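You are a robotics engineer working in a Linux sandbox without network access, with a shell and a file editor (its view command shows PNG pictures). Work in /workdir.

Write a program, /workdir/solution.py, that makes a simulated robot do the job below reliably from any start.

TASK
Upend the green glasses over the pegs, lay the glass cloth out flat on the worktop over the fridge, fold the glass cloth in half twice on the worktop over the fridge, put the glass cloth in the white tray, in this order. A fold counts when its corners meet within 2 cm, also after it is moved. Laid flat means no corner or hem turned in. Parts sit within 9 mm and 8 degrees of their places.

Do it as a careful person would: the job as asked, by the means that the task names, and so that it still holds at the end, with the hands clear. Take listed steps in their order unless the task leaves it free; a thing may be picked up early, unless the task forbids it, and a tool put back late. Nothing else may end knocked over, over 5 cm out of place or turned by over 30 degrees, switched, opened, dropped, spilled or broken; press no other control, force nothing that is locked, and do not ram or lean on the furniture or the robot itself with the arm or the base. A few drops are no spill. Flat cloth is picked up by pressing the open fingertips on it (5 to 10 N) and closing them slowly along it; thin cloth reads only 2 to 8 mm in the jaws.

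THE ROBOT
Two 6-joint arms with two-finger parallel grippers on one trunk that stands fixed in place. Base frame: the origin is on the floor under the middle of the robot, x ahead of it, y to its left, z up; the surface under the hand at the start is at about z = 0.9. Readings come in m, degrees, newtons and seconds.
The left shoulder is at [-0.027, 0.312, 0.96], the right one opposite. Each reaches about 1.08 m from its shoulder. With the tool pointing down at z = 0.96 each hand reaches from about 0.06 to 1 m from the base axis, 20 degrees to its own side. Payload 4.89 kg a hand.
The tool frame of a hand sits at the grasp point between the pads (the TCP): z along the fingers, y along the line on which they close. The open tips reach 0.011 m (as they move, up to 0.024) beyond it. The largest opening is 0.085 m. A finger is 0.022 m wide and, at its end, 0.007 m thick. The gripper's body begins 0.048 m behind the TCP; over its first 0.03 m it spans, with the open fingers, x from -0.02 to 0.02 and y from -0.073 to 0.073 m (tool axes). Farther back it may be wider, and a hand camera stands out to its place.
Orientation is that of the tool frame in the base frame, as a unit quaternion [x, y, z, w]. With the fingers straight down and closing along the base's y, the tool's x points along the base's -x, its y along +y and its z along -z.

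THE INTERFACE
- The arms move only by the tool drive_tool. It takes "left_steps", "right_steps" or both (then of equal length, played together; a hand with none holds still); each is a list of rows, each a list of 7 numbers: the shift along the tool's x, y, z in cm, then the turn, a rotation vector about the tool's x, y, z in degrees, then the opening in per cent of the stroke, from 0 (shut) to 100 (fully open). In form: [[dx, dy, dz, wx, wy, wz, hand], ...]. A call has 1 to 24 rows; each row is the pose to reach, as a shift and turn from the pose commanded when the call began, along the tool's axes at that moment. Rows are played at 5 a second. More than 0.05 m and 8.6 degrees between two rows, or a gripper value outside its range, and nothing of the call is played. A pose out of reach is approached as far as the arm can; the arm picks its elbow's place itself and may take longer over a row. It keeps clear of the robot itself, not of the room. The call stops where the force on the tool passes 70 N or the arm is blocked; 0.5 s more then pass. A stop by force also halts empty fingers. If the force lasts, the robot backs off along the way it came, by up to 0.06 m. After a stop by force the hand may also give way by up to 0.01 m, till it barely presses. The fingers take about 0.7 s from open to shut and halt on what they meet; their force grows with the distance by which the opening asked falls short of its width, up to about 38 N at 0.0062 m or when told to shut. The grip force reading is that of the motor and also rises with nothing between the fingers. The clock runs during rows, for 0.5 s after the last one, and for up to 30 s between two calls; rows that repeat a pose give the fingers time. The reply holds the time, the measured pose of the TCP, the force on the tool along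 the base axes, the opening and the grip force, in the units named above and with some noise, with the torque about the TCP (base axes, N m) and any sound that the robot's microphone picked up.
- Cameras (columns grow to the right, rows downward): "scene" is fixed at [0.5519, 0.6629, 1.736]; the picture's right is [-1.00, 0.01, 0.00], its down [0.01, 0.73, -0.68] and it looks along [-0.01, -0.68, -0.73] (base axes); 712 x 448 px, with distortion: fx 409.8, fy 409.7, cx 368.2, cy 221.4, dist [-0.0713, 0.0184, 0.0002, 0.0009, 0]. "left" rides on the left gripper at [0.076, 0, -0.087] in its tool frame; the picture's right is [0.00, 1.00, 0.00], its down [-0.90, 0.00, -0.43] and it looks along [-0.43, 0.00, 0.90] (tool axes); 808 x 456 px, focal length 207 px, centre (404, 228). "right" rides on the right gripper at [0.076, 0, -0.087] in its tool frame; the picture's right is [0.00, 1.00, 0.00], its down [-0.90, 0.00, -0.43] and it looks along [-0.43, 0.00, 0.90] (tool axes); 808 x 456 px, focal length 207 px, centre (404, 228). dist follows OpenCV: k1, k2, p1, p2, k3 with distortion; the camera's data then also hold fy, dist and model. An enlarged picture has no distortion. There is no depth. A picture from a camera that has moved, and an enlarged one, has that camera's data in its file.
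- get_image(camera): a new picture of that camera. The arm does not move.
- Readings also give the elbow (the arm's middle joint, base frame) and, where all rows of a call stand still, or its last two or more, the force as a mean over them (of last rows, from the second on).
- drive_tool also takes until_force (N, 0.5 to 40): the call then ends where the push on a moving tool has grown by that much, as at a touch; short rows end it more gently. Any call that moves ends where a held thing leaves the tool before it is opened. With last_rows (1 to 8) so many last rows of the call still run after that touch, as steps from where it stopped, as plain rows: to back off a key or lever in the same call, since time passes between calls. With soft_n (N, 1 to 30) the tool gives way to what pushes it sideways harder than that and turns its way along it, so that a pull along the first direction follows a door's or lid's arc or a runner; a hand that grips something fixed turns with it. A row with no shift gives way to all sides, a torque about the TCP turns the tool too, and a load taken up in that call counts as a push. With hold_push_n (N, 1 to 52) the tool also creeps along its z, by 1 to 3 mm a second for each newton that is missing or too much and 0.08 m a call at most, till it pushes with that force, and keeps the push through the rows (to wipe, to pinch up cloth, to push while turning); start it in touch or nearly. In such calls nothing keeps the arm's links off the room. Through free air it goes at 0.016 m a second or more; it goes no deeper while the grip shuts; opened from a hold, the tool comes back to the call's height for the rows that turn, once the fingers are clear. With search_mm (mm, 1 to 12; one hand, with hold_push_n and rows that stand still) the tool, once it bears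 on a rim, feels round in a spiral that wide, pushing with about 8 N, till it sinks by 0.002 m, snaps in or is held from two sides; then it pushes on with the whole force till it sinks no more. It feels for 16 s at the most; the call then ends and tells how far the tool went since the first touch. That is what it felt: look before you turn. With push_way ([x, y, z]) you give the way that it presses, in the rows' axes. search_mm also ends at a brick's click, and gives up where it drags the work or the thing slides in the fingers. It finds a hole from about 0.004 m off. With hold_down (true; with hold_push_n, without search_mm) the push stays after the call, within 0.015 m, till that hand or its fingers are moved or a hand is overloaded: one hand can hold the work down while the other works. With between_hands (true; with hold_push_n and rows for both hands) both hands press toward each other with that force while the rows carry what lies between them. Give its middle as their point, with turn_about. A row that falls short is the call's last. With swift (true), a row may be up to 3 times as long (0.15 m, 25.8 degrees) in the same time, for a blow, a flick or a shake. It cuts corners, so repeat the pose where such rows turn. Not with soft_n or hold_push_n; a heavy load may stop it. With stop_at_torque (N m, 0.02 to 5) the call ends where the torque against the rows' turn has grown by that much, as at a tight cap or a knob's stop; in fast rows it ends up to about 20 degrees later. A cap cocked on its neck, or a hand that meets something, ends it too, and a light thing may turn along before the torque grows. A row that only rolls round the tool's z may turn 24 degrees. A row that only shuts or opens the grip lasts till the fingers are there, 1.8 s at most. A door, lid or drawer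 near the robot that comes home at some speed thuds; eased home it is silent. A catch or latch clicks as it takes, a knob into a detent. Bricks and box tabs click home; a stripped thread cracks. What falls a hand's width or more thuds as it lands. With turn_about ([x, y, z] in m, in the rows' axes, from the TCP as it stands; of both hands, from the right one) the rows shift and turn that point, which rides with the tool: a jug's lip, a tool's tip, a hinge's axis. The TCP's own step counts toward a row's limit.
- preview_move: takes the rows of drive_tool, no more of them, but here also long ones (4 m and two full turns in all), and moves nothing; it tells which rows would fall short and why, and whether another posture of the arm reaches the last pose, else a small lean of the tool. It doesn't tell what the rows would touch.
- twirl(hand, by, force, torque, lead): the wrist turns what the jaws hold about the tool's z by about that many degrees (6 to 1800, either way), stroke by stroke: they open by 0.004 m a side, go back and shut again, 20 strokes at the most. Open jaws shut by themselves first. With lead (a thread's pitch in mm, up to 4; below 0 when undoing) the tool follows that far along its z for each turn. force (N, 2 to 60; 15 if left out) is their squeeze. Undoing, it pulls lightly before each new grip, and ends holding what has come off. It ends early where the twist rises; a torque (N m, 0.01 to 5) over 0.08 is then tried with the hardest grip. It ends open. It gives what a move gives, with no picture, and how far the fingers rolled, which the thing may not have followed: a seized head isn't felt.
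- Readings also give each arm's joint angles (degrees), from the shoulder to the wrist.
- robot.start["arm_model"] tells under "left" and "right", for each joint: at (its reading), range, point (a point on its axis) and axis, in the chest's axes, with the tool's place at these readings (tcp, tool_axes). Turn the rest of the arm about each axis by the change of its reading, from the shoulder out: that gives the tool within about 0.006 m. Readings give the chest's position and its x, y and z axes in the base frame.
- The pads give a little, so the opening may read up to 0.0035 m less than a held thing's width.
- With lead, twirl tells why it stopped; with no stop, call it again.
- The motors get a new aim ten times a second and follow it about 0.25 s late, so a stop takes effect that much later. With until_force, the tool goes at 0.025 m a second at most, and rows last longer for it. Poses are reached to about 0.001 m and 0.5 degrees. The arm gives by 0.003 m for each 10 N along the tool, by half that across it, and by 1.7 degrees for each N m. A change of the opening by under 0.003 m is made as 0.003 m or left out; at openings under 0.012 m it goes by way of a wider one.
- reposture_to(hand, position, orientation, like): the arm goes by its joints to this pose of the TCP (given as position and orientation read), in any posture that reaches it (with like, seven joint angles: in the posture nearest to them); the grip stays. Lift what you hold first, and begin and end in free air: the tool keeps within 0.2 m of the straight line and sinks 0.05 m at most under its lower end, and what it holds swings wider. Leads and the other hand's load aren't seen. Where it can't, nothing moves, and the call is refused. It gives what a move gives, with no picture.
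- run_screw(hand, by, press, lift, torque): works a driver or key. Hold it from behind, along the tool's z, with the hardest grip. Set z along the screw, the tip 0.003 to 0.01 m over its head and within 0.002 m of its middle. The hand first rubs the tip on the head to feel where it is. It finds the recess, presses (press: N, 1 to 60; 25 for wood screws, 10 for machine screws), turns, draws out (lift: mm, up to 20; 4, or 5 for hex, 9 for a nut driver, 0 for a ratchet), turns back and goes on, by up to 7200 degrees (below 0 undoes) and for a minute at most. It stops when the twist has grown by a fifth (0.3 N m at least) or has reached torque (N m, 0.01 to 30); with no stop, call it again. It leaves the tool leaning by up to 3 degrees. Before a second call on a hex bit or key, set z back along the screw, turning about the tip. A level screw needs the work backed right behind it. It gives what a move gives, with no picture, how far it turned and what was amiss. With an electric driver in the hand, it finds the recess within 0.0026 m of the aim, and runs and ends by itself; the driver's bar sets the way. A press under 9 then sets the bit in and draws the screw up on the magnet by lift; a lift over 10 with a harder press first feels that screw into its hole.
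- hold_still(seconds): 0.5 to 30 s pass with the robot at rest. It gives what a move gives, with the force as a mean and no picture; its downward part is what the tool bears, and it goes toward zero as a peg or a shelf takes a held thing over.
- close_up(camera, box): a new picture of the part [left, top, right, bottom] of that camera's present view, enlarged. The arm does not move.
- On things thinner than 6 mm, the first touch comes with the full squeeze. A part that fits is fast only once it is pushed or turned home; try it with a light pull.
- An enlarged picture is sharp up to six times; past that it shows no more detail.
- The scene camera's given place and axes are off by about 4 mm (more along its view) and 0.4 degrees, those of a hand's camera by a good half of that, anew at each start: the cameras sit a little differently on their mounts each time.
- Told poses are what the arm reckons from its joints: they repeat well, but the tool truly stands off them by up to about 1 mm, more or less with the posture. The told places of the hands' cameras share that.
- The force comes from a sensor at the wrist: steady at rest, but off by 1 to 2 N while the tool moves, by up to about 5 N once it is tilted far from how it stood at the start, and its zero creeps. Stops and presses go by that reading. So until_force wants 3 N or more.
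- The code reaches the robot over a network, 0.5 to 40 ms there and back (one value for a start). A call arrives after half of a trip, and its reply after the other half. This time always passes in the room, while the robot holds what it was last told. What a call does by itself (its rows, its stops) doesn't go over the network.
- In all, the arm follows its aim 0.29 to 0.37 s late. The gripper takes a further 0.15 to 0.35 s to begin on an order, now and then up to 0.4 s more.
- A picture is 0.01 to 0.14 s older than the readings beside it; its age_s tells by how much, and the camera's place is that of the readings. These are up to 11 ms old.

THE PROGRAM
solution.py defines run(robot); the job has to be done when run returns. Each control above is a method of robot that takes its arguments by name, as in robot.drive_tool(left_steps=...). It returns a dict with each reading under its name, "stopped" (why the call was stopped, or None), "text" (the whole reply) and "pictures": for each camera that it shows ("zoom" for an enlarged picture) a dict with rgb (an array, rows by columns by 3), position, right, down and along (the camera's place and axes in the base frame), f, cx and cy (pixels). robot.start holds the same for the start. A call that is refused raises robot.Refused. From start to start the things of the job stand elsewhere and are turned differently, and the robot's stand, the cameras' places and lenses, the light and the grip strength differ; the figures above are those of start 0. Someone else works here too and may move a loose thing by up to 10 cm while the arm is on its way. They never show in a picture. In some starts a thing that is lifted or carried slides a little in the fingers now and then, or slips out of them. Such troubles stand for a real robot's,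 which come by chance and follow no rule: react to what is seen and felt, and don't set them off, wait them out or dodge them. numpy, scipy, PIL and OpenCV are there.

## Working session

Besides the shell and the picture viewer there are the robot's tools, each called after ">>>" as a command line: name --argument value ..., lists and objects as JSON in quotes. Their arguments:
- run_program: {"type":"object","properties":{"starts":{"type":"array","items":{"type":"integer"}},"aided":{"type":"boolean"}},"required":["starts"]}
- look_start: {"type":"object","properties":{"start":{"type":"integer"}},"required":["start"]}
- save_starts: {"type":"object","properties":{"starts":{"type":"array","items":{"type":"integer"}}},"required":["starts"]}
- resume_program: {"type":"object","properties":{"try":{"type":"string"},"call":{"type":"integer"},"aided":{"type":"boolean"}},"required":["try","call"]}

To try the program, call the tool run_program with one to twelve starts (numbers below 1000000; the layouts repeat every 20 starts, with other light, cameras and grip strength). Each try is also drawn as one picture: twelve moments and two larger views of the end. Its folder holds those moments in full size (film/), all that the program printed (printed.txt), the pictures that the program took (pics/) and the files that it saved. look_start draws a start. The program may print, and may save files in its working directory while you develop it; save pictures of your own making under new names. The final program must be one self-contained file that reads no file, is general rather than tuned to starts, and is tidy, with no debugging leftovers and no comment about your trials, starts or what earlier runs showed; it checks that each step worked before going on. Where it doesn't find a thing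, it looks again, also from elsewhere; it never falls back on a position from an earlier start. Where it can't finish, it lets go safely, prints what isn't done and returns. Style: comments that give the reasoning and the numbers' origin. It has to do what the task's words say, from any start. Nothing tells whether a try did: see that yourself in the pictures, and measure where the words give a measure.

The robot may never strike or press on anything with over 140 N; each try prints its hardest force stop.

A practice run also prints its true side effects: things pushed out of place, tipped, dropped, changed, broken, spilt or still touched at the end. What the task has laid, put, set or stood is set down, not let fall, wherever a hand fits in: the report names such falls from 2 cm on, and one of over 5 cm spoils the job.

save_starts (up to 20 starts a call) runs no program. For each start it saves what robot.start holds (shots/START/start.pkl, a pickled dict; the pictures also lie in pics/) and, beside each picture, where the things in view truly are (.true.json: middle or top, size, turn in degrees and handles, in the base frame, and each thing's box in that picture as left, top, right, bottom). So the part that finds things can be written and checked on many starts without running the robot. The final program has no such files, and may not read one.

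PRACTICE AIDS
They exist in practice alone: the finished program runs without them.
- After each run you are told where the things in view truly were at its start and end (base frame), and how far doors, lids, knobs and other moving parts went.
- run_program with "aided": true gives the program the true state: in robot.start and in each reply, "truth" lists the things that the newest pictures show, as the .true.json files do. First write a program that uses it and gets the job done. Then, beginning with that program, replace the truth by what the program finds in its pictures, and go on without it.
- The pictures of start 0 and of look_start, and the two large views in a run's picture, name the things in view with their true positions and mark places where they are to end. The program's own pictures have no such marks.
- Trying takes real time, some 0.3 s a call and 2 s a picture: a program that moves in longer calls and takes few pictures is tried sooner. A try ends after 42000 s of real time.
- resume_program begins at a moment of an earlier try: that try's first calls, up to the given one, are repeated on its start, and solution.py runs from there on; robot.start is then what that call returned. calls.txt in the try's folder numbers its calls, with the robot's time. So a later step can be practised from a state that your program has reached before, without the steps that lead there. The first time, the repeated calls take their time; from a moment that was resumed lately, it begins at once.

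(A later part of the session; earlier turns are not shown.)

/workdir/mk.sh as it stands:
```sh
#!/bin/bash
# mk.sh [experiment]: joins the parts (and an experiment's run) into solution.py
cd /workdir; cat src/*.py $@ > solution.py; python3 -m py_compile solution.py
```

>>> run_program --starts '[72,73,74,75,76,77,78,79,80,81,82,83]' --aided true

```text
start 72: the program ran to its end; ended at 671 s after 386 calls; force stops 0; side effects: none; picture: runs/054_start72/film.png
truly, at the start (base frame, m): peg board middle [0.829, -0.344, 0.947], turned -73.0 degrees; green juice glass middle [0.687, -0.064, 0.97], turned -99.0 degrees; green juice glass middle [0.682, -0.258, 0.97], turned -96.0 degrees; green juice glass middle [0.675, -0.36, 0.97], turned -98.0 degrees; green juice glass middle [0.681, -0.441, 0.97], turned -104.0 degrees; green juice glass middle [0.697, -0.538, 0.97], turned -88.0 degrees; glass cloth middle [0.473, -0.271, 0.916], its own corners [[0.364, -0.347, 0.901], [0.594, -0.36, 0.903], [0.588, -0.198, 0.901], [0.357, -0.215, 0.901]], 28% lying open; worktop over the fridge top [0.57, 0.06, 0.9], turned -90.0 degrees; cloth tray top [0.49, -0.482, 0.904], turned -2.0 degrees; white tray middle [0.49, -0.482, 0.915], turned -2.0 degrees
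truly, at the end (base frame, m): peg board middle [0.829, -0.344, 0.947], turned -73.0 degrees; green juice glass middle [0.845, -0.411, 0.986], turned -145.0 degrees; green juice glass middle [0.825, -0.345, 0.986], turned -78.0 degrees; green juice glass middle [0.785, -0.21, 0.986], turned -135.0 degrees; green juice glass middle [0.866, -0.479, 0.986], turned -165.0 degrees; green juice glass middle [0.807, -0.277, 0.986], turned 123.0 degrees; glass cloth middle [0.478, -0.478, 0.909], its own corners [[0.377, -0.395, 0.908], [0.38, -0.401, 0.907], [0.378, -0.395, 0.905], [0.388, -0.394, 0.912]], 27% lying open; worktop over the fridge top [0.57, 0.06, 0.9], turned -90.0 degrees; cloth tray top [0.49, -0.482, 0.904], turned -2.0 degrees; white tray middle [0.49, -0.482, 0.915], turned -2.0 degrees
truly, parts that move: kitchen scale tare button slides from 0 (shut) to 2 (open) mm: -0 at the start, -0 to -0 on the way, -0 at the end; fridge wall switch turns from 0 (shut) to 14 (open) degrees: -0 at the start, -0 to -0 on the way, -0 at the end; kettle switch turns from 0 (shut) to 14 (open) degrees: 0 at the start, 0 to 0 on the way, 0 at the end
glass: the right hand holds no glass

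start 73: the program ran to its end; ended at 603 s after 352 calls; force stops 0; side effects: none; picture: runs/054_start73/film.png
truly, at the start (base frame, m): peg board middle [0.845, -0.29, 0.947], turned -100.0 degrees; green juice glass middle [0.584, -0.115, 0.97], turned -110.0 degrees; green juice glass middle [0.643, -0.275, 0.97], turned -62.0 degrees; green juice glass middle [0.675, -0.364, 0.97], turned -103.0 degrees; green juice glass middle [0.708, -0.436, 0.97], turned -80.0 degrees; green juice glass middle [0.69, -0.532, 0.97], turned -65.0 degrees; glass cloth middle [0.473, -0.271, 0.916], its own corners [[0.364, -0.347, 0.901], [0.594, -0.361, 0.903], [0.588, -0.199, 0.901], [0.357, -0.215, 0.901]], 28% lying open; worktop over the fridge top [0.57, 0.06, 0.9], turned -90.0 degrees; cloth tray top [0.484, -0.489, 0.904], turned 4.0 degrees; white tray middle [0.484, -0.489, 0.915], turned 4.0 degrees
truly, at the end (base frame, m): peg board middle [0.845, -0.29, 0.947], turned -100.0 degrees; green juice glass middle [0.866, -0.154, 0.986], turned -73.0 degrees; green juice glass middle [0.819, -0.43, 0.986], turned -177.0 degrees; green juice glass middle [0.833, -0.359, 0.986], turned -156.0 degrees; green juice glass middle [0.855, -0.224, 0.986], turned -91.0 degrees; green juice glass middle [0.842, -0.295, 0.986], turned -115.0 degrees; glass cloth middle [0.474, -0.485, 0.909], its own corners [[0.364, -0.411, 0.907], [0.375, -0.418, 0.907], [0.364, -0.414, 0.905], [0.375, -0.407, 0.912]], 27% lying open; worktop over the fridge top [0.57, 0.06, 0.9], turned -90.0 degrees; cloth tray top [0.484, -0.489, 0.904], turned 4.0 degrees; white tray middle [0.484, -0.489, 0.915], turned 4.0 degrees; small wine glass middle [0.62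, 0.495, 0.976], turned -90.0 degrees
truly, parts that move: kitchen scale tare button slides from 0 (shut) to 2 (open) mm: -0 at the start, -0 to -0 on the way, -0 at the end; fridge wall switch turns from 0 (shut) to 14 (open) degrees: -0 at the start, -0 to -0 on the way, -0 at the end; kettle switch turns from 0 (shut) to 14 (open) degrees: 0 at the start, 0 to 0 on the way, 0 at the end

start 74: the program ran to its end; ended at 637 s after 373 calls; force stops 0; side effects: none; picture: runs/054_start74/film.png
truly, at the start (base frame, m): peg board middle [0.769, -0.394, 0.947], turned -92.0 degrees; green juice glass middle [0.618, -0.175, 0.97], turned -90.0 degrees; green juice glass middle [0.683, -0.269, 0.97], turned -84.0 degrees; green juice glass middle [0.673, -0.343, 0.97], turned -80.0 degrees; green juice glass middle [0.681, -0.437, 0.97], turned -91.0 degrees; green juice glass middle [0.675, -0.551, 0.97], turned -102.0 degrees; glass cloth middle [0.473, -0.271, 0.916], its own corners [[0.364, -0.347, 0.901], [0.594, -0.36, 0.903], [0.588, -0.198, 0.901], [0.357, -0.215, 0.901]], 28% lying open; worktop over the fridge top [0.57, 0.06, 0.9], turned -90.0 degrees; cloth tray top [0.491, -0.488, 0.904], turned 3.0 degrees; white tray middle [0.491, -0.488, 0.915], turned 3.0 degrees
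truly, at the end (base frame, m): peg board middle [0.769, -0.394, 0.947], turned -92.0 degrees; green juice glass middle [0.771, -0.324, 0.986], turned 179.0 degrees; green juice glass middle [0.766, -0.464, 0.986], turned 173.0 degrees; green juice glass middle [0.768, -0.394, 0.986], turned -31.0 degrees; green juice glass middle [0.772, -0.254, 0.986], turned -138.0 degrees; green juice glass middle [0.763, -0.534, 0.986], turned 123.0 degrees; glass cloth middle [0.488, -0.494, 0.909], its own corners [[0.377, -0.42, 0.907], [0.387, -0.421, 0.907], [0.386, -0.414, 0.905], [0.386, -0.422, 0.911]], 26% lying open; worktop over the fridge top [0.57, 0.06, 0.9], turned -90.0 degrees; cloth tray top [0.491, -0.488, 0.904], turned 3.0 degrees; white tray middle [0.491, -0.488, 0.915], turned 3.0 degrees; small wine glass middle [0.62, 0.495, 0.976], turned -90.0 degrees
truly, parts that move: kitchen scale tare button slides from 0 (shut) to 2 (open) mm: -0 at the start, -0 to -0 on the way, -0 at the end; fridge wall switch turns from 0 (shut) to 14 (open) degrees: -0 at the start, -0 to -0 on the way, -0 at the end; kettle switch turns from 0 (shut) to 14 (open) degrees: 0 at the start, 0 to 0 on the way, 0 at the end

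start 75: the program ran to its end; ended at 613 s after 363 calls; force stops 0; side effects: none; picture: runs/054_start75/film.png
truly, at the start (base frame, m): peg board middle [0.806, -0.375, 0.947], turned -89.0 degrees; green juice glass middle [0.624, -0.169, 0.97], turned -69.0 degrees; green juice glass middle [0.69, -0.277, 0.97], turned -84.0 degrees; green juice glass middle [0.68, -0.365, 0.97], turned -95.0 degrees; green juice glass middle [0.674, -0.445, 0.97], turned -90.0 degrees; green juice glass middle [0.71, -0.516, 0.97], turned -118.0 degrees; glass cloth middle [0.473, -0.271, 0.916], its own corners [[0.364, -0.347, 0.901], [0.594, -0.361, 0.903], [0.588, -0.199, 0.901], [0.357, -0.215, 0.901]], 28% lying open; worktop over the fridge top [0.57, 0.06, 0.9], turned -90.0 degrees; cloth tray top [0.464, -0.485, 0.904], turned 5.0 degrees; white tray middle [0.464, -0.485, 0.915], turned 5.0 degrees
truly, at the end (base frame, m): peg board middle [0.806, -0.375, 0.947], turned -89.0 degrees; green juice glass middle [0.804, -0.38, 0.986], turned -109.0 degrees; green juice glass middle [0.802, -0.448, 0.986], turned 175.0 degrees; green juice glass middle [0.803, -0.24, 0.986], turned -24.0 degrees; green juice glass middle [0.802, -0.308, 0.986], turned 136.0 degrees; green juice glass middle [0.803, -0.518, 0.986], turned -170.0 degrees; glass cloth middle [0.452, -0.486, 0.909], its own corners [[0.332, -0.423, 0.908], [0.347, -0.419, 0.907], [0.344, -0.416, 0.905], [0.35, -0.42, 0.91]], 26% lying open; worktop over the fridge top [0.57, 0.06, 0.9], turned -90.0 degrees; cloth tray top [0.464, -0.485, 0.904], turned 5.0 degrees; white tray middle [0.464, -0.485, 0.915], turned 5.0 degrees
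truly, parts that move: kitchen scale tare button slides from 0 (shut) to 2 (open) mm: -0 at the start, -0 to -0 on the way, -0 at the end; fridge wall switch turns from 0 (shut) to 14 (open) degrees: -0 at the start, -0 to -0 on the way, -0 at the end; kettle switch turns from 0 (shut) to 14 (open) degrees: 0 at the start, 0 to 0 on the way, 0 at the end

start 76: the program ran to its end; ended at 667 s after 404 calls; force stops 0; side effects: none; picture: runs/054_start76/film.png
truly, at the start (base frame, m): peg board middle [0.807, -0.374, 0.947], turned -86.0 degrees; green juice glass middle [0.65, -0.182, 0.97], turned -96.0 degrees; green juice glass middle [0.665, -0.255, 0.97], turned -93.0 degrees; green juice glass middle [0.69, -0.347, 0.97], turned -69.0 degrees; green juice glass middle [0.679, -0.446, 0.97], turned -98.0 degrees; green juice glass middle [0.675, -0.534, 0.97], turned -64.0 degrees; glass cloth middle [0.473, -0.271, 0.916], its own corners [[0.364, -0.347, 0.901], [0.594, -0.36, 0.903], [0.588, -0.198, 0.901], [0.357, -0.215, 0.901]], 28% lying open; worktop over the fridge top [0.57, 0.06, 0.9], turned -90.0 degrees; cloth tray top [0.448, -0.495, 0.904], turned 0.0 degrees; white tray middle [0.448, -0.495, 0.915], turned 0.0 degrees
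truly, at the end (base frame, m): peg board middle [0.807, -0.374, 0.947], turned -86.0 degrees; green juice glass middle [0.806, -0.373, 0.986], turned -85.0 degrees; green juice glass middle [0.813, -0.51, 0.986], turned 161.0 degrees; green juice glass middle [0.796, -0.234, 0.986], turned -105.0 degrees; green juice glass middle [0.809, -0.443, 0.986], turned 134.0 degrees; green juice glass middle [0.801, -0.302, 0.986], turned 95.0 degrees; glass cloth middle [0.434, -0.505, 0.911], its own corners [[0.337, -0.418, 0.918], [0.347, -0.429, 0.927], [0.337, -0.433, 0.917], [0.33, -0.439, 0.907]], 25% lying open; worktop over the fridge top [0.57, 0.06, 0.9], turned -90.0 degrees; cloth tray top [0.448, -0.495, 0.904], turned 0.0 degrees; white tray middle [0.448, -0.495, 0.915], turned 0.0 degrees
truly, parts that move: kitchen scale tare button slides from 0 (shut) to 2 (open) mm: -0 at the start, -0 to -0 on the way, -0 at the end; fridge wall switch turns from 0 (shut) to 14 (open) degrees: -0 at the start, -0 to -0 on the way, -0 at the end; kettle switch turns from 0 (shut) to 14 (open) degrees: 0 at the start, 0 to 0 on the way, 0 at the end

start 77: the program ran to its end; ended at 668 s after 402 calls; force stops 0; side effects: none; picture: runs/054_start77/film.png
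truly, at the start (base frame, m): peg board middle [0.845, -0.304, 0.947], turned -81.0 degrees; green juice glass middle [0.649, -0.127, 0.97], turned -116.0 degrees; green juice glass middle [0.636, -0.262, 0.97], turned -78.0 degrees; green juice glass middle [0.729, -0.312, 0.97], turned -82.0 degrees; green juice glass middle [0.661, -0.444, 0.97], turned -97.0 degrees; green juice glass middle [0.716, -0.528, 0.97], turned -78.0 degrees; glass cloth middle [0.473, -0.271, 0.916], its own corners [[0.364, -0.347, 0.901], [0.594, -0.361, 0.903], [0.588, -0.199, 0.901], [0.357, -0.215, 0.901]], 28% lying open; worktop over the fridge top [0.57, 0.06, 0.9], turned -90.0 degrees; cloth tray top [0.464, -0.495, 0.904], turned -1.0 degrees; white tray middle [0.464, -0.495, 0.915], turned -1.0 degrees
truly, at the end (base frame, m): peg board middle [0.845, -0.304, 0.947], turned -81.0 degrees; green juice glass middle [0.831, -0.236, 0.986], turned -134.0 degrees; green juice glass middle [0.843, -0.304, 0.986], turned -163.0 degrees; green juice glass middle [0.821, -0.165, 0.986], turned -158.0 degrees; green juice glass middle [0.864, -0.441, 0.986], turned -173.0 degrees; green juice glass middle [0.856, -0.375, 0.986], turned 118.0 degrees; glass cloth middle [0.464, -0.495, 0.909], its own corners [[0.355, -0.411, 0.905], [0.381, -0.416, 0.914], [0.368, -0.415, 0.909], [0.361, -0.413, 0.907]], 26% lying open; worktop over the fridge top [0.57, 0.06, 0.9], turned -90.0 degrees; cloth tray top [0.464, -0.495, 0.904], turned -1.0 degrees; white tray middle [0.464, -0.495, 0.915], turned -1.0 degrees; small wine glass middle [0.62, 0.495, 0.976], turned -90.0 degrees
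truly, parts that move: kitchen scale tare button slides from 0 (shut) to 2 (open) mm: -0 at the start, -0 to -0 on the way, -0 at the end; fridge wall switch turns from 0 (shut) to 14 (open) degrees: -0 at the start, -0 to -0 on the way, -0 at the end; kettle switch turns from 0 (shut) to 14 (open) degrees: 0 at the start, 0 to 0 on the way, 0 at the end

start 78: the program ran to its end; ended at 612 s after 372 calls; force stops 0; side effects: none; picture: runs/054_start78/film.png
truly, at the start (base frame, m): peg board middle [0.769, -0.328, 0.947], turned -91.0 degrees; green juice glass middle [0.58, -0.124, 0.97], turned -59.0 degrees; green juice glass middle [0.683, -0.271, 0.97], turned -103.0 degrees; green juice glass middle [0.687, -0.349, 0.97], turned -93.0 degrees; green juice glass middle [0.677, -0.435, 0.97], turned -100.0 degrees; green juice glass middle [0.681, -0.549, 0.97], turned -73.0 degrees; glass cloth middle [0.473, -0.271, 0.916], its own corners [[0.364, -0.347, 0.901], [0.594, -0.36, 0.903], [0.588, -0.198, 0.901], [0.357, -0.215, 0.901]], 28% lying open; worktop over the fridge top [0.57, 0.06, 0.9], turned -90.0 degrees; cloth tray top [0.482, -0.489, 0.904], turned 2.0 degrees; white tray middle [0.482, -0.489, 0.915], turned 2.0 degrees
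truly, at the end (base frame, m): peg board middle [0.769, -0.328, 0.947], turned -91.0 degrees; green juice glass middle [0.768, -0.397, 0.986], turned 148.0 degrees; green juice glass middle [0.77, -0.259, 0.986], turned -168.0 degrees; green juice glass middle [0.767, -0.328, 0.986], turned -156.0 degrees; green juice glass middle [0.772, -0.188, 0.986], turned -111.0 degrees; green juice glass middle [0.763, -0.465, 0.986], turned 123.0 degrees; glass cloth middle [0.563, 0.065, 0.904], its own corners [[0.356, -0.018, 0.905], [0.752, -0.007, 0.903], [0.759, -0.011, 0.901], [0.361, -0.017, 0.901]], 49% lying open; worktop over the fridge top [0.57, 0.06, 0.9], turned -90.0 degrees; cloth tray top [0.482, -0.489, 0.904], turned 2.0 degrees; kitchen scale tare button middle [0.864, 0.205, 0.919], slid to -0.0 (shut 0.0, open 0.002); kitchen scale middle [0.95, 0.26, 0.909], turned -90.0 degrees; teaspoon middle [0.65, 0.415, 0.907], turned -4.0 degrees; fridge wall switch middle [1.084, 0.0, 1.125], turned to -0.0 degrees (shut 0.0, open 14.0); kettle switch middle [0.833, 0.493, 0.938], turned to 0.0 degrees (shut 0.0, open 14.0); coaster middle [0.765, 0.53, 0.903], turned -82.0 degrees
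truly, parts that move: kitchen scale tare button slides from 0 (shut) to 2 (open) mm: -0 at the start, -0 to -0 on the way, -0 at the end; fridge wall switch turns from 0 (shut) to 14 (open) degrees: -0 at the start, -0 to -0 on the way, -0 at the end; kettle switch turns from 0 (shut) to 14 (open) degrees: 0 at the start, 0 to 0 on the way, 0 at the end
   mishap the hem does not lie over the worktop's edge 509
   mishap the hem does not lie over the worktop's edge 543
fold spoilt 2 (154,401,153,414) 0.454
   mishap the right hand fell short 569
   mishap the right hand fell short 579
   mishap the right hand fell short 589
   mishap the right hand fell short 600
   mishap the right hand fell short 610
TROUBLE Trouble('the cloth does not come right') 612

start 79: the program ran to its end; ended at 654 s after 383 calls; force stops 0; side effects: none; picture: runs/054_start79/film.png
truly, at the start (base frame, m): peg board middle [0.812, -0.369, 0.947], turned -81.0 degrees; green juice glass middle [0.631, -0.154, 0.97], turned -68.0 degrees; green juice glass middle [0.691, -0.26, 0.97], turned -73.0 degrees; green juice glass middle [0.653, -0.35, 0.97], turned -76.0 degrees; green juice glass middle [0.646, -0.445, 0.97], turned -86.0 degrees; green juice glass middle [0.664, -0.527, 0.97], turned -93.0 degrees; glass cloth middle [0.473, -0.271, 0.916], its own corners [[0.364, -0.347, 0.901], [0.594, -0.36, 0.903], [0.588, -0.198, 0.901], [0.357, -0.215, 0.901]], 28% lying open; worktop over the fridge top [0.57, 0.06, 0.9], turned -90.0 degrees; cloth tray top [0.461, -0.49, 0.904], turned -3.0 degrees; white tray middle [0.461, -0.49, 0.915], turned -3.0 degrees
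truly, at the end (base frame, m): peg board middle [0.812, -0.369, 0.947], turned -81.0 degrees; green juice glass middle [0.812, -0.37, 0.986], turned 169.0 degrees; green juice glass middle [0.79, -0.23, 0.986], turned -107.0 degrees; green juice glass middle [0.831, -0.509, 0.986], turned -124.0 degrees; green juice glass middle [0.821, -0.439, 0.986], turned 155.0 degrees; green juice glass middle [0.801, -0.302, 0.986], turned 114.0 degrees; glass cloth middle [0.445, -0.496, 0.91], its own corners [[0.347, -0.41, 0.906], [0.358, -0.412, 0.907], [0.354, -0.405, 0.905], [0.362, -0.406, 0.912]], 26% lying open; worktop over the fridge top [0.57, 0.06, 0.9], turned -90.0 degrees; cloth tray top [0.461, -0.49, 0.904], turned -3.0 degrees; white tray middle [0.461, -0.49, 0.915], turned -3.0 degrees
truly, parts that move: kitchen scale tare button slides from 0 (shut) to 2 (open) mm: -0 at the start, -0 to -0 on the way, -0 at the end; fridge wall switch turns from 0 (shut) to 14 (open) degrees: -0 at the start, -0 to -0 on the way, -0 at the end; kettle switch turns from 0 (shut) to 14 (open) degrees: 0 at the start, 0 to 0 on the way, 0 at the end
glass: the right hand holds no glass

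start 80: the program ran to its end; ended at 691 s after 401 calls; force stops 0; side effects: none; picture: runs/054_start80/film.png
truly, at the start (base frame, m): peg board middle [0.861, -0.254, 0.947], turned -72.0 degrees; green juice glass middle [0.638, -0.128, 0.97], turned -93.0 degrees; green juice glass middle [0.671, -0.285, 0.97], turned -112.0 degrees; green juice glass middle [0.689, -0.37, 0.97], turned -83.0 degrees; green juice glass middle [0.68, -0.442, 0.97], turned -90.0 degrees; green juice glass middle [0.675, -0.522, 0.97], turned -99.0 degrees; glass cloth middle [0.473, -0.271, 0.916], its own corners [[0.364, -0.347, 0.901], [0.594, -0.361, 0.903], [0.588, -0.199, 0.901], [0.357, -0.215, 0.901]], 28% lying open; worktop over the fridge top [0.57, 0.06, 0.9], turned -90.0 degrees; cloth tray top [0.454, -0.483, 0.904], turned -1.0 degrees; white tray middle [0.454, -0.483, 0.915], turned -1.0 degrees
truly, at the end (base frame, m): peg board middle [0.861, -0.254, 0.947], turned -72.0 degrees; green juice glass middle [0.905, -0.39, 0.986], turned -87.0 degrees; green juice glass middle [0.823, -0.122, 0.986], turned -129.0 degrees; green juice glass middle [0.883, -0.324, 0.986], turned -91.0 degrees; green juice glass middle [0.862, -0.256, 0.986], turned 136.0 degrees; green juice glass middle [0.842, -0.187, 0.986], turned 167.0 degrees; glass cloth middle [0.456, -0.479, 0.91], its own corners [[0.353, -0.398, 0.905], [0.398, -0.432, 0.906], [0.355, -0.401, 0.905], [0.362, -0.4, 0.92]], 25% lying open; worktop over the fridge top [0.57, 0.06, 0.9], turned -90.0 degrees; cloth tray top [0.454, -0.483, 0.904], turned -1.0 degrees; white tray middle [0.454, -0.483, 0.915], turned -1.0 degrees
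truly, parts that move: kitchen scale tare button slides from 0 (shut) to 2 (open) mm: -0 at the start, -0 to -0 on the way, -0 at the end; fridge wall switch turns from 0 (shut) to 14 (open) degrees: -0 at the start, -0 to -0 on the way, -0 at the end; kettle switch turns from 0 (shut) to 14 (open) degrees: 0 at the start, 0 to 0 on the way, 0 at the end
glass: the right hand holds no glass

start 81: the program ran to its end; ended at 611 s after 365 calls; force stops 0; side effects: none; picture: runs/054_start81/film.png
truly, at the start (base frame, m): peg board middle [0.845, -0.354, 0.947], turned -86.0 degrees; green juice glass middle [0.727, -0.176, 0.97], turned -108.0 degrees; green juice glass middle [0.656, -0.282, 0.97], turned -66.0 degrees; green juice glass middle [0.717, -0.363, 0.97], turned -56.0 degrees; green juice glass middle [0.658, -0.448, 0.97], turned -85.0 degrees; green juice glass middle [0.699, -0.539, 0.97], turned -74.0 degrees; glass cloth middle [0.473, -0.271, 0.916], its own corners [[0.364, -0.347, 0.901], [0.594, -0.36, 0.903], [0.588, -0.198, 0.901], [0.357, -0.215, 0.901]], 28% lying open; worktop over the fridge top [0.57, 0.06, 0.9], turned -90.0 degrees; cloth tray top [0.478, -0.482, 0.904], turned 2.0 degrees; white tray middle [0.478, -0.482, 0.915], turned 2.0 degrees
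truly, at the end (base frame, m): peg board middle [0.845, -0.354, 0.947], turned -86.0 degrees; green juice glass middle [0.855, -0.494, 0.986], turned -144.0 degrees; green juice glass middle [0.848, -0.422, 0.986], turned 177.0 degrees; green juice glass middle [0.846, -0.355, 0.986], turned 166.0 degrees; green juice glass middle [0.839, -0.283, 0.986], turned 156.0 degrees; green juice glass middle [0.833, -0.215, 0.986], turned 103.0 degrees; glass cloth middle [0.474, -0.476, 0.909], its own corners [[0.364, -0.404, 0.908], [0.37, -0.41, 0.907], [0.363, -0.406, 0.905], [0.374, -0.401, 0.912]], 27% lying open; worktop over the fridge top [0.57, 0.06, 0.9], turned -90.0 degrees; cloth tray top [0.478, -0.482, 0.904], turned 2.0 degrees; white tray middle [0.478, -0.482, 0.915], turned 2.0 degrees
truly, parts that move: fridge wall switch turns from 0 (shut) to 14 (open) degrees: -0 at the start, -0 to -0 on the way, -0 at the end; kitchen scale tare button slides from 0 (shut) to 2 (open) mm: -0 at the start, -0 to -0 on the way, -0 at the end; kettle switch turns from 0 (shut) to 14 (open) degrees: 0 at the start, 0 to 0 on the way, 0 at the end

start 82: the program ran to its end; ended at 638 s after 380 calls; force stops 0; side effects: none; picture: runs/054_start82/film.png
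truly, at the start (base frame, m): peg board middle [0.879, -0.278, 0.947], turned -88.0 degrees; green juice glass middle [0.625, -0.199, 0.97], turned -111.0 degrees; green juice glass middle [0.644, -0.282, 0.97], turned -70.0 degrees; green juice glass middle [0.738, -0.367, 0.97], turned -104.0 degrees; green juice glass middle [0.681, -0.446, 0.97], turned -92.0 degrees; green juice glass middle [0.687, -0.52, 0.97], turned -72.0 degrees; glass cloth middle [0.473, -0.271, 0.916], its own corners [[0.364, -0.347, 0.901], [0.594, -0.36, 0.903], [0.588, -0.198, 0.901], [0.357, -0.215, 0.901]], 28% lying open; worktop over the fridge top [0.57, 0.06, 0.9], turned -90.0 degrees; cloth tray top [0.485, -0.486, 0.904], turned 4.0 degrees; white tray middle [0.485, -0.486, 0.915], turned 4.0 degrees
truly, at the end (base frame, m): peg board middle [0.879, -0.278, 0.947], turned -88.0 degrees; green juice glass middle [0.876, -0.347, 0.986], turned -139.0 degrees; green juice glass middle [0.879, -0.419, 0.986], turned -180.0 degrees; green juice glass middle [0.869, -0.138, 0.986], turned -65.0 degrees; green juice glass middle [0.872, -0.208, 0.986], turned -77.0 degrees; green juice glass middle [0.874, -0.278, 0.986], turned -98.0 degrees; glass cloth middle [0.478, -0.489, 0.909], its own corners [[0.363, -0.412, 0.91], [0.38, -0.427, 0.913], [0.367, -0.431, 0.909], [0.362, -0.435, 0.908]], 26% lying open; worktop over the fridge top [0.57, 0.06, 0.9], turned -90.0 degrees; cloth tray top [0.485, -0.486, 0.904], turned 4.0 degrees; white tray middle [0.485, -0.486, 0.915], turned 4.0 degrees; small wine glass middle [0.62, 0.495, 0.976], turned -90.0 degrees
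truly, parts that move: kitchen scale tare button slides from 0 (shut) to 2 (open) mm: -0 at the start, -0 to -0 on the way, -0 at the end; fridge wall switch turns from 0 (shut) to 14 (open) degrees: -0 at the start, -0 to -0 on the way, -0 at the end; kettle switch turns from 0 (shut) to 14 (open) degrees: 0 at the start, 0 to 0 on the way, 0 at the end

start 83: the program ran to its end; ended at 648 s after 377 calls; force stops 0; side effects: none; picture: runs/054_start83/film.png
truly, at the start (base frame, m): peg board middle [0.872, -0.247, 0.947], turned -78.0 degrees; green juice glass middle [0.712, -0.091, 0.97], turned -89.0 degrees; green juice glass middle [0.641, -0.271, 0.97], turned -94.0 degrees; green juice glass middle [0.694, -0.336, 0.97], turned -87.0 degrees; green juice glass middle [0.719, -0.446, 0.97], turned -81.0 degrees; green juice glass middle [0.707, -0.532, 0.97], turned -79.0 degrees; glass cloth middle [0.473, -0.271, 0.916], its own corners [[0.364, -0.347, 0.901], [0.594, -0.36, 0.903], [0.588, -0.198, 0.901], [0.357, -0.215, 0.901]], 28% lying open; worktop over the fridge top [0.57, 0.06, 0.9], turned -90.0 degrees; cloth tray top [0.494, -0.49, 0.904], turned -1.0 degrees; white tray middle [0.494, -0.49, 0.915], turned -1.0 degrees
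truly, at the end (base frame, m): peg board middle [0.872, -0.247, 0.947], turned -78.0 degrees; green juice glass middle [0.849, -0.109, 0.986], turned -145.0 degrees; green juice glass middle [0.862, -0.181, 0.986], turned -147.0 degrees; green juice glass middle [0.904, -0.385, 0.986], turned -123.0 degrees; green juice glass middle [0.89, -0.318, 0.986], turned 128.0 degrees; green juice glass middle [0.876, -0.246, 0.986], turned 131.0 degrees; glass cloth middle [0.489, -0.492, 0.909], its own corners [[0.383, -0.413, 0.909], [0.393, -0.417, 0.907], [0.392, -0.408, 0.905], [0.391, -0.411, 0.911]], 26% lying open; worktop over the fridge top [0.57, 0.06, 0.9], turned -90.0 degrees; cloth tray top [0.494, -0.49, 0.904], turned -1.0 degrees; white tray middle [0.494, -0.49, 0.915], turned -1.0 degrees; small wine glass middle [0.62, 0.495, 0.976], turned -90.0 degrees
truly, parts that move: kitchen scale tare button slides from 0 (shut) to 2 (open) mm: -0 at the start, -0 to -0 on the way, -0 at the end; fridge wall switch turns from 0 (shut) to 14 (open) degrees: -0 at the start, -0 to -0 on the way, -0 at the end; kettle switch turns from 0 (shut) to 14 (open) degrees: 0 at the start, 0 to 0 on the way, 0 at the end
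glass: the right hand holds no glass
```

```bash
cd /workdir && ls && wc -l src/*.py && cat m.sh && cat exp/e39.py
```

```text
__pycache__
exp
gl.py
lg.sh
m.sh
mk.sh
mont.py
pics
runs
sh.sh
shots
show.sh
solution.py
src
src_037
src_041
src_045
src_050
src_051
src_053
src_054
start0
t_a.py
t_c.py
t_corner.py
t_dry.py
t_dry2.py
t_dry3.py
t_dry4.py
t_f.py
t_f2.py
t_free.py
t_g.py
t_g2.py
t_gl.py
t_hand.py
t_ik.py
t_ik2.py
t_j.py
t_j2.py
t_j3.py
t_j4.py
t_j5.py
t_j6.py
t_j7.py
t_k.py
t_k2.py
t_k3.py
t_k4.py
t_k5.py
t_l.py
t_m.py
t_o.py
t_p2.py
t_pair.py
t_pics.py
t_plan.py
t_r.py
t_r2.py
t_s.py
t_sh.py
t_sl.py
t_sp.py
t_tab.py
t_tip.py
t_tray.py
t_two.py
t_v.py
t_w.py
t_w2.py
t_w3.py
t_w4.py
tools.py
v
  367 src/a_core.py
   79 src/b_room.py
  333 src/c_sight.py
  192 src/d_glass.py
  615 src/e_cloth.py
 1586 total
#!/bin/bash
cd /workdir; ./mk.sh exp/dev.py "$@"
def run(robot):
    b=Body(robot); G=GlassWork(b); n=start_number(robot); VARIANT['turns']=18
    if n%2: VARIANT['pleat']=(90,.048,.066)
    if n//2%2: VARIANT['chase']=.9
    tray=find_tray([Picture(robot.start['pictures']['right'])],None)
    try:
        G.upend_all(); print('filled',len(G.filled),len(G.standing))
        W=ClothWork(b,tray,G.upended())
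        print('== flat'); W.finish()
    except Exception as e:
        say('TROUBLE',repr(e)[:100],round(b.last['time'])); print(traceback.format_exc()[-900:]); print(b.last['text'][:300]); dev(b,'trouble')
```

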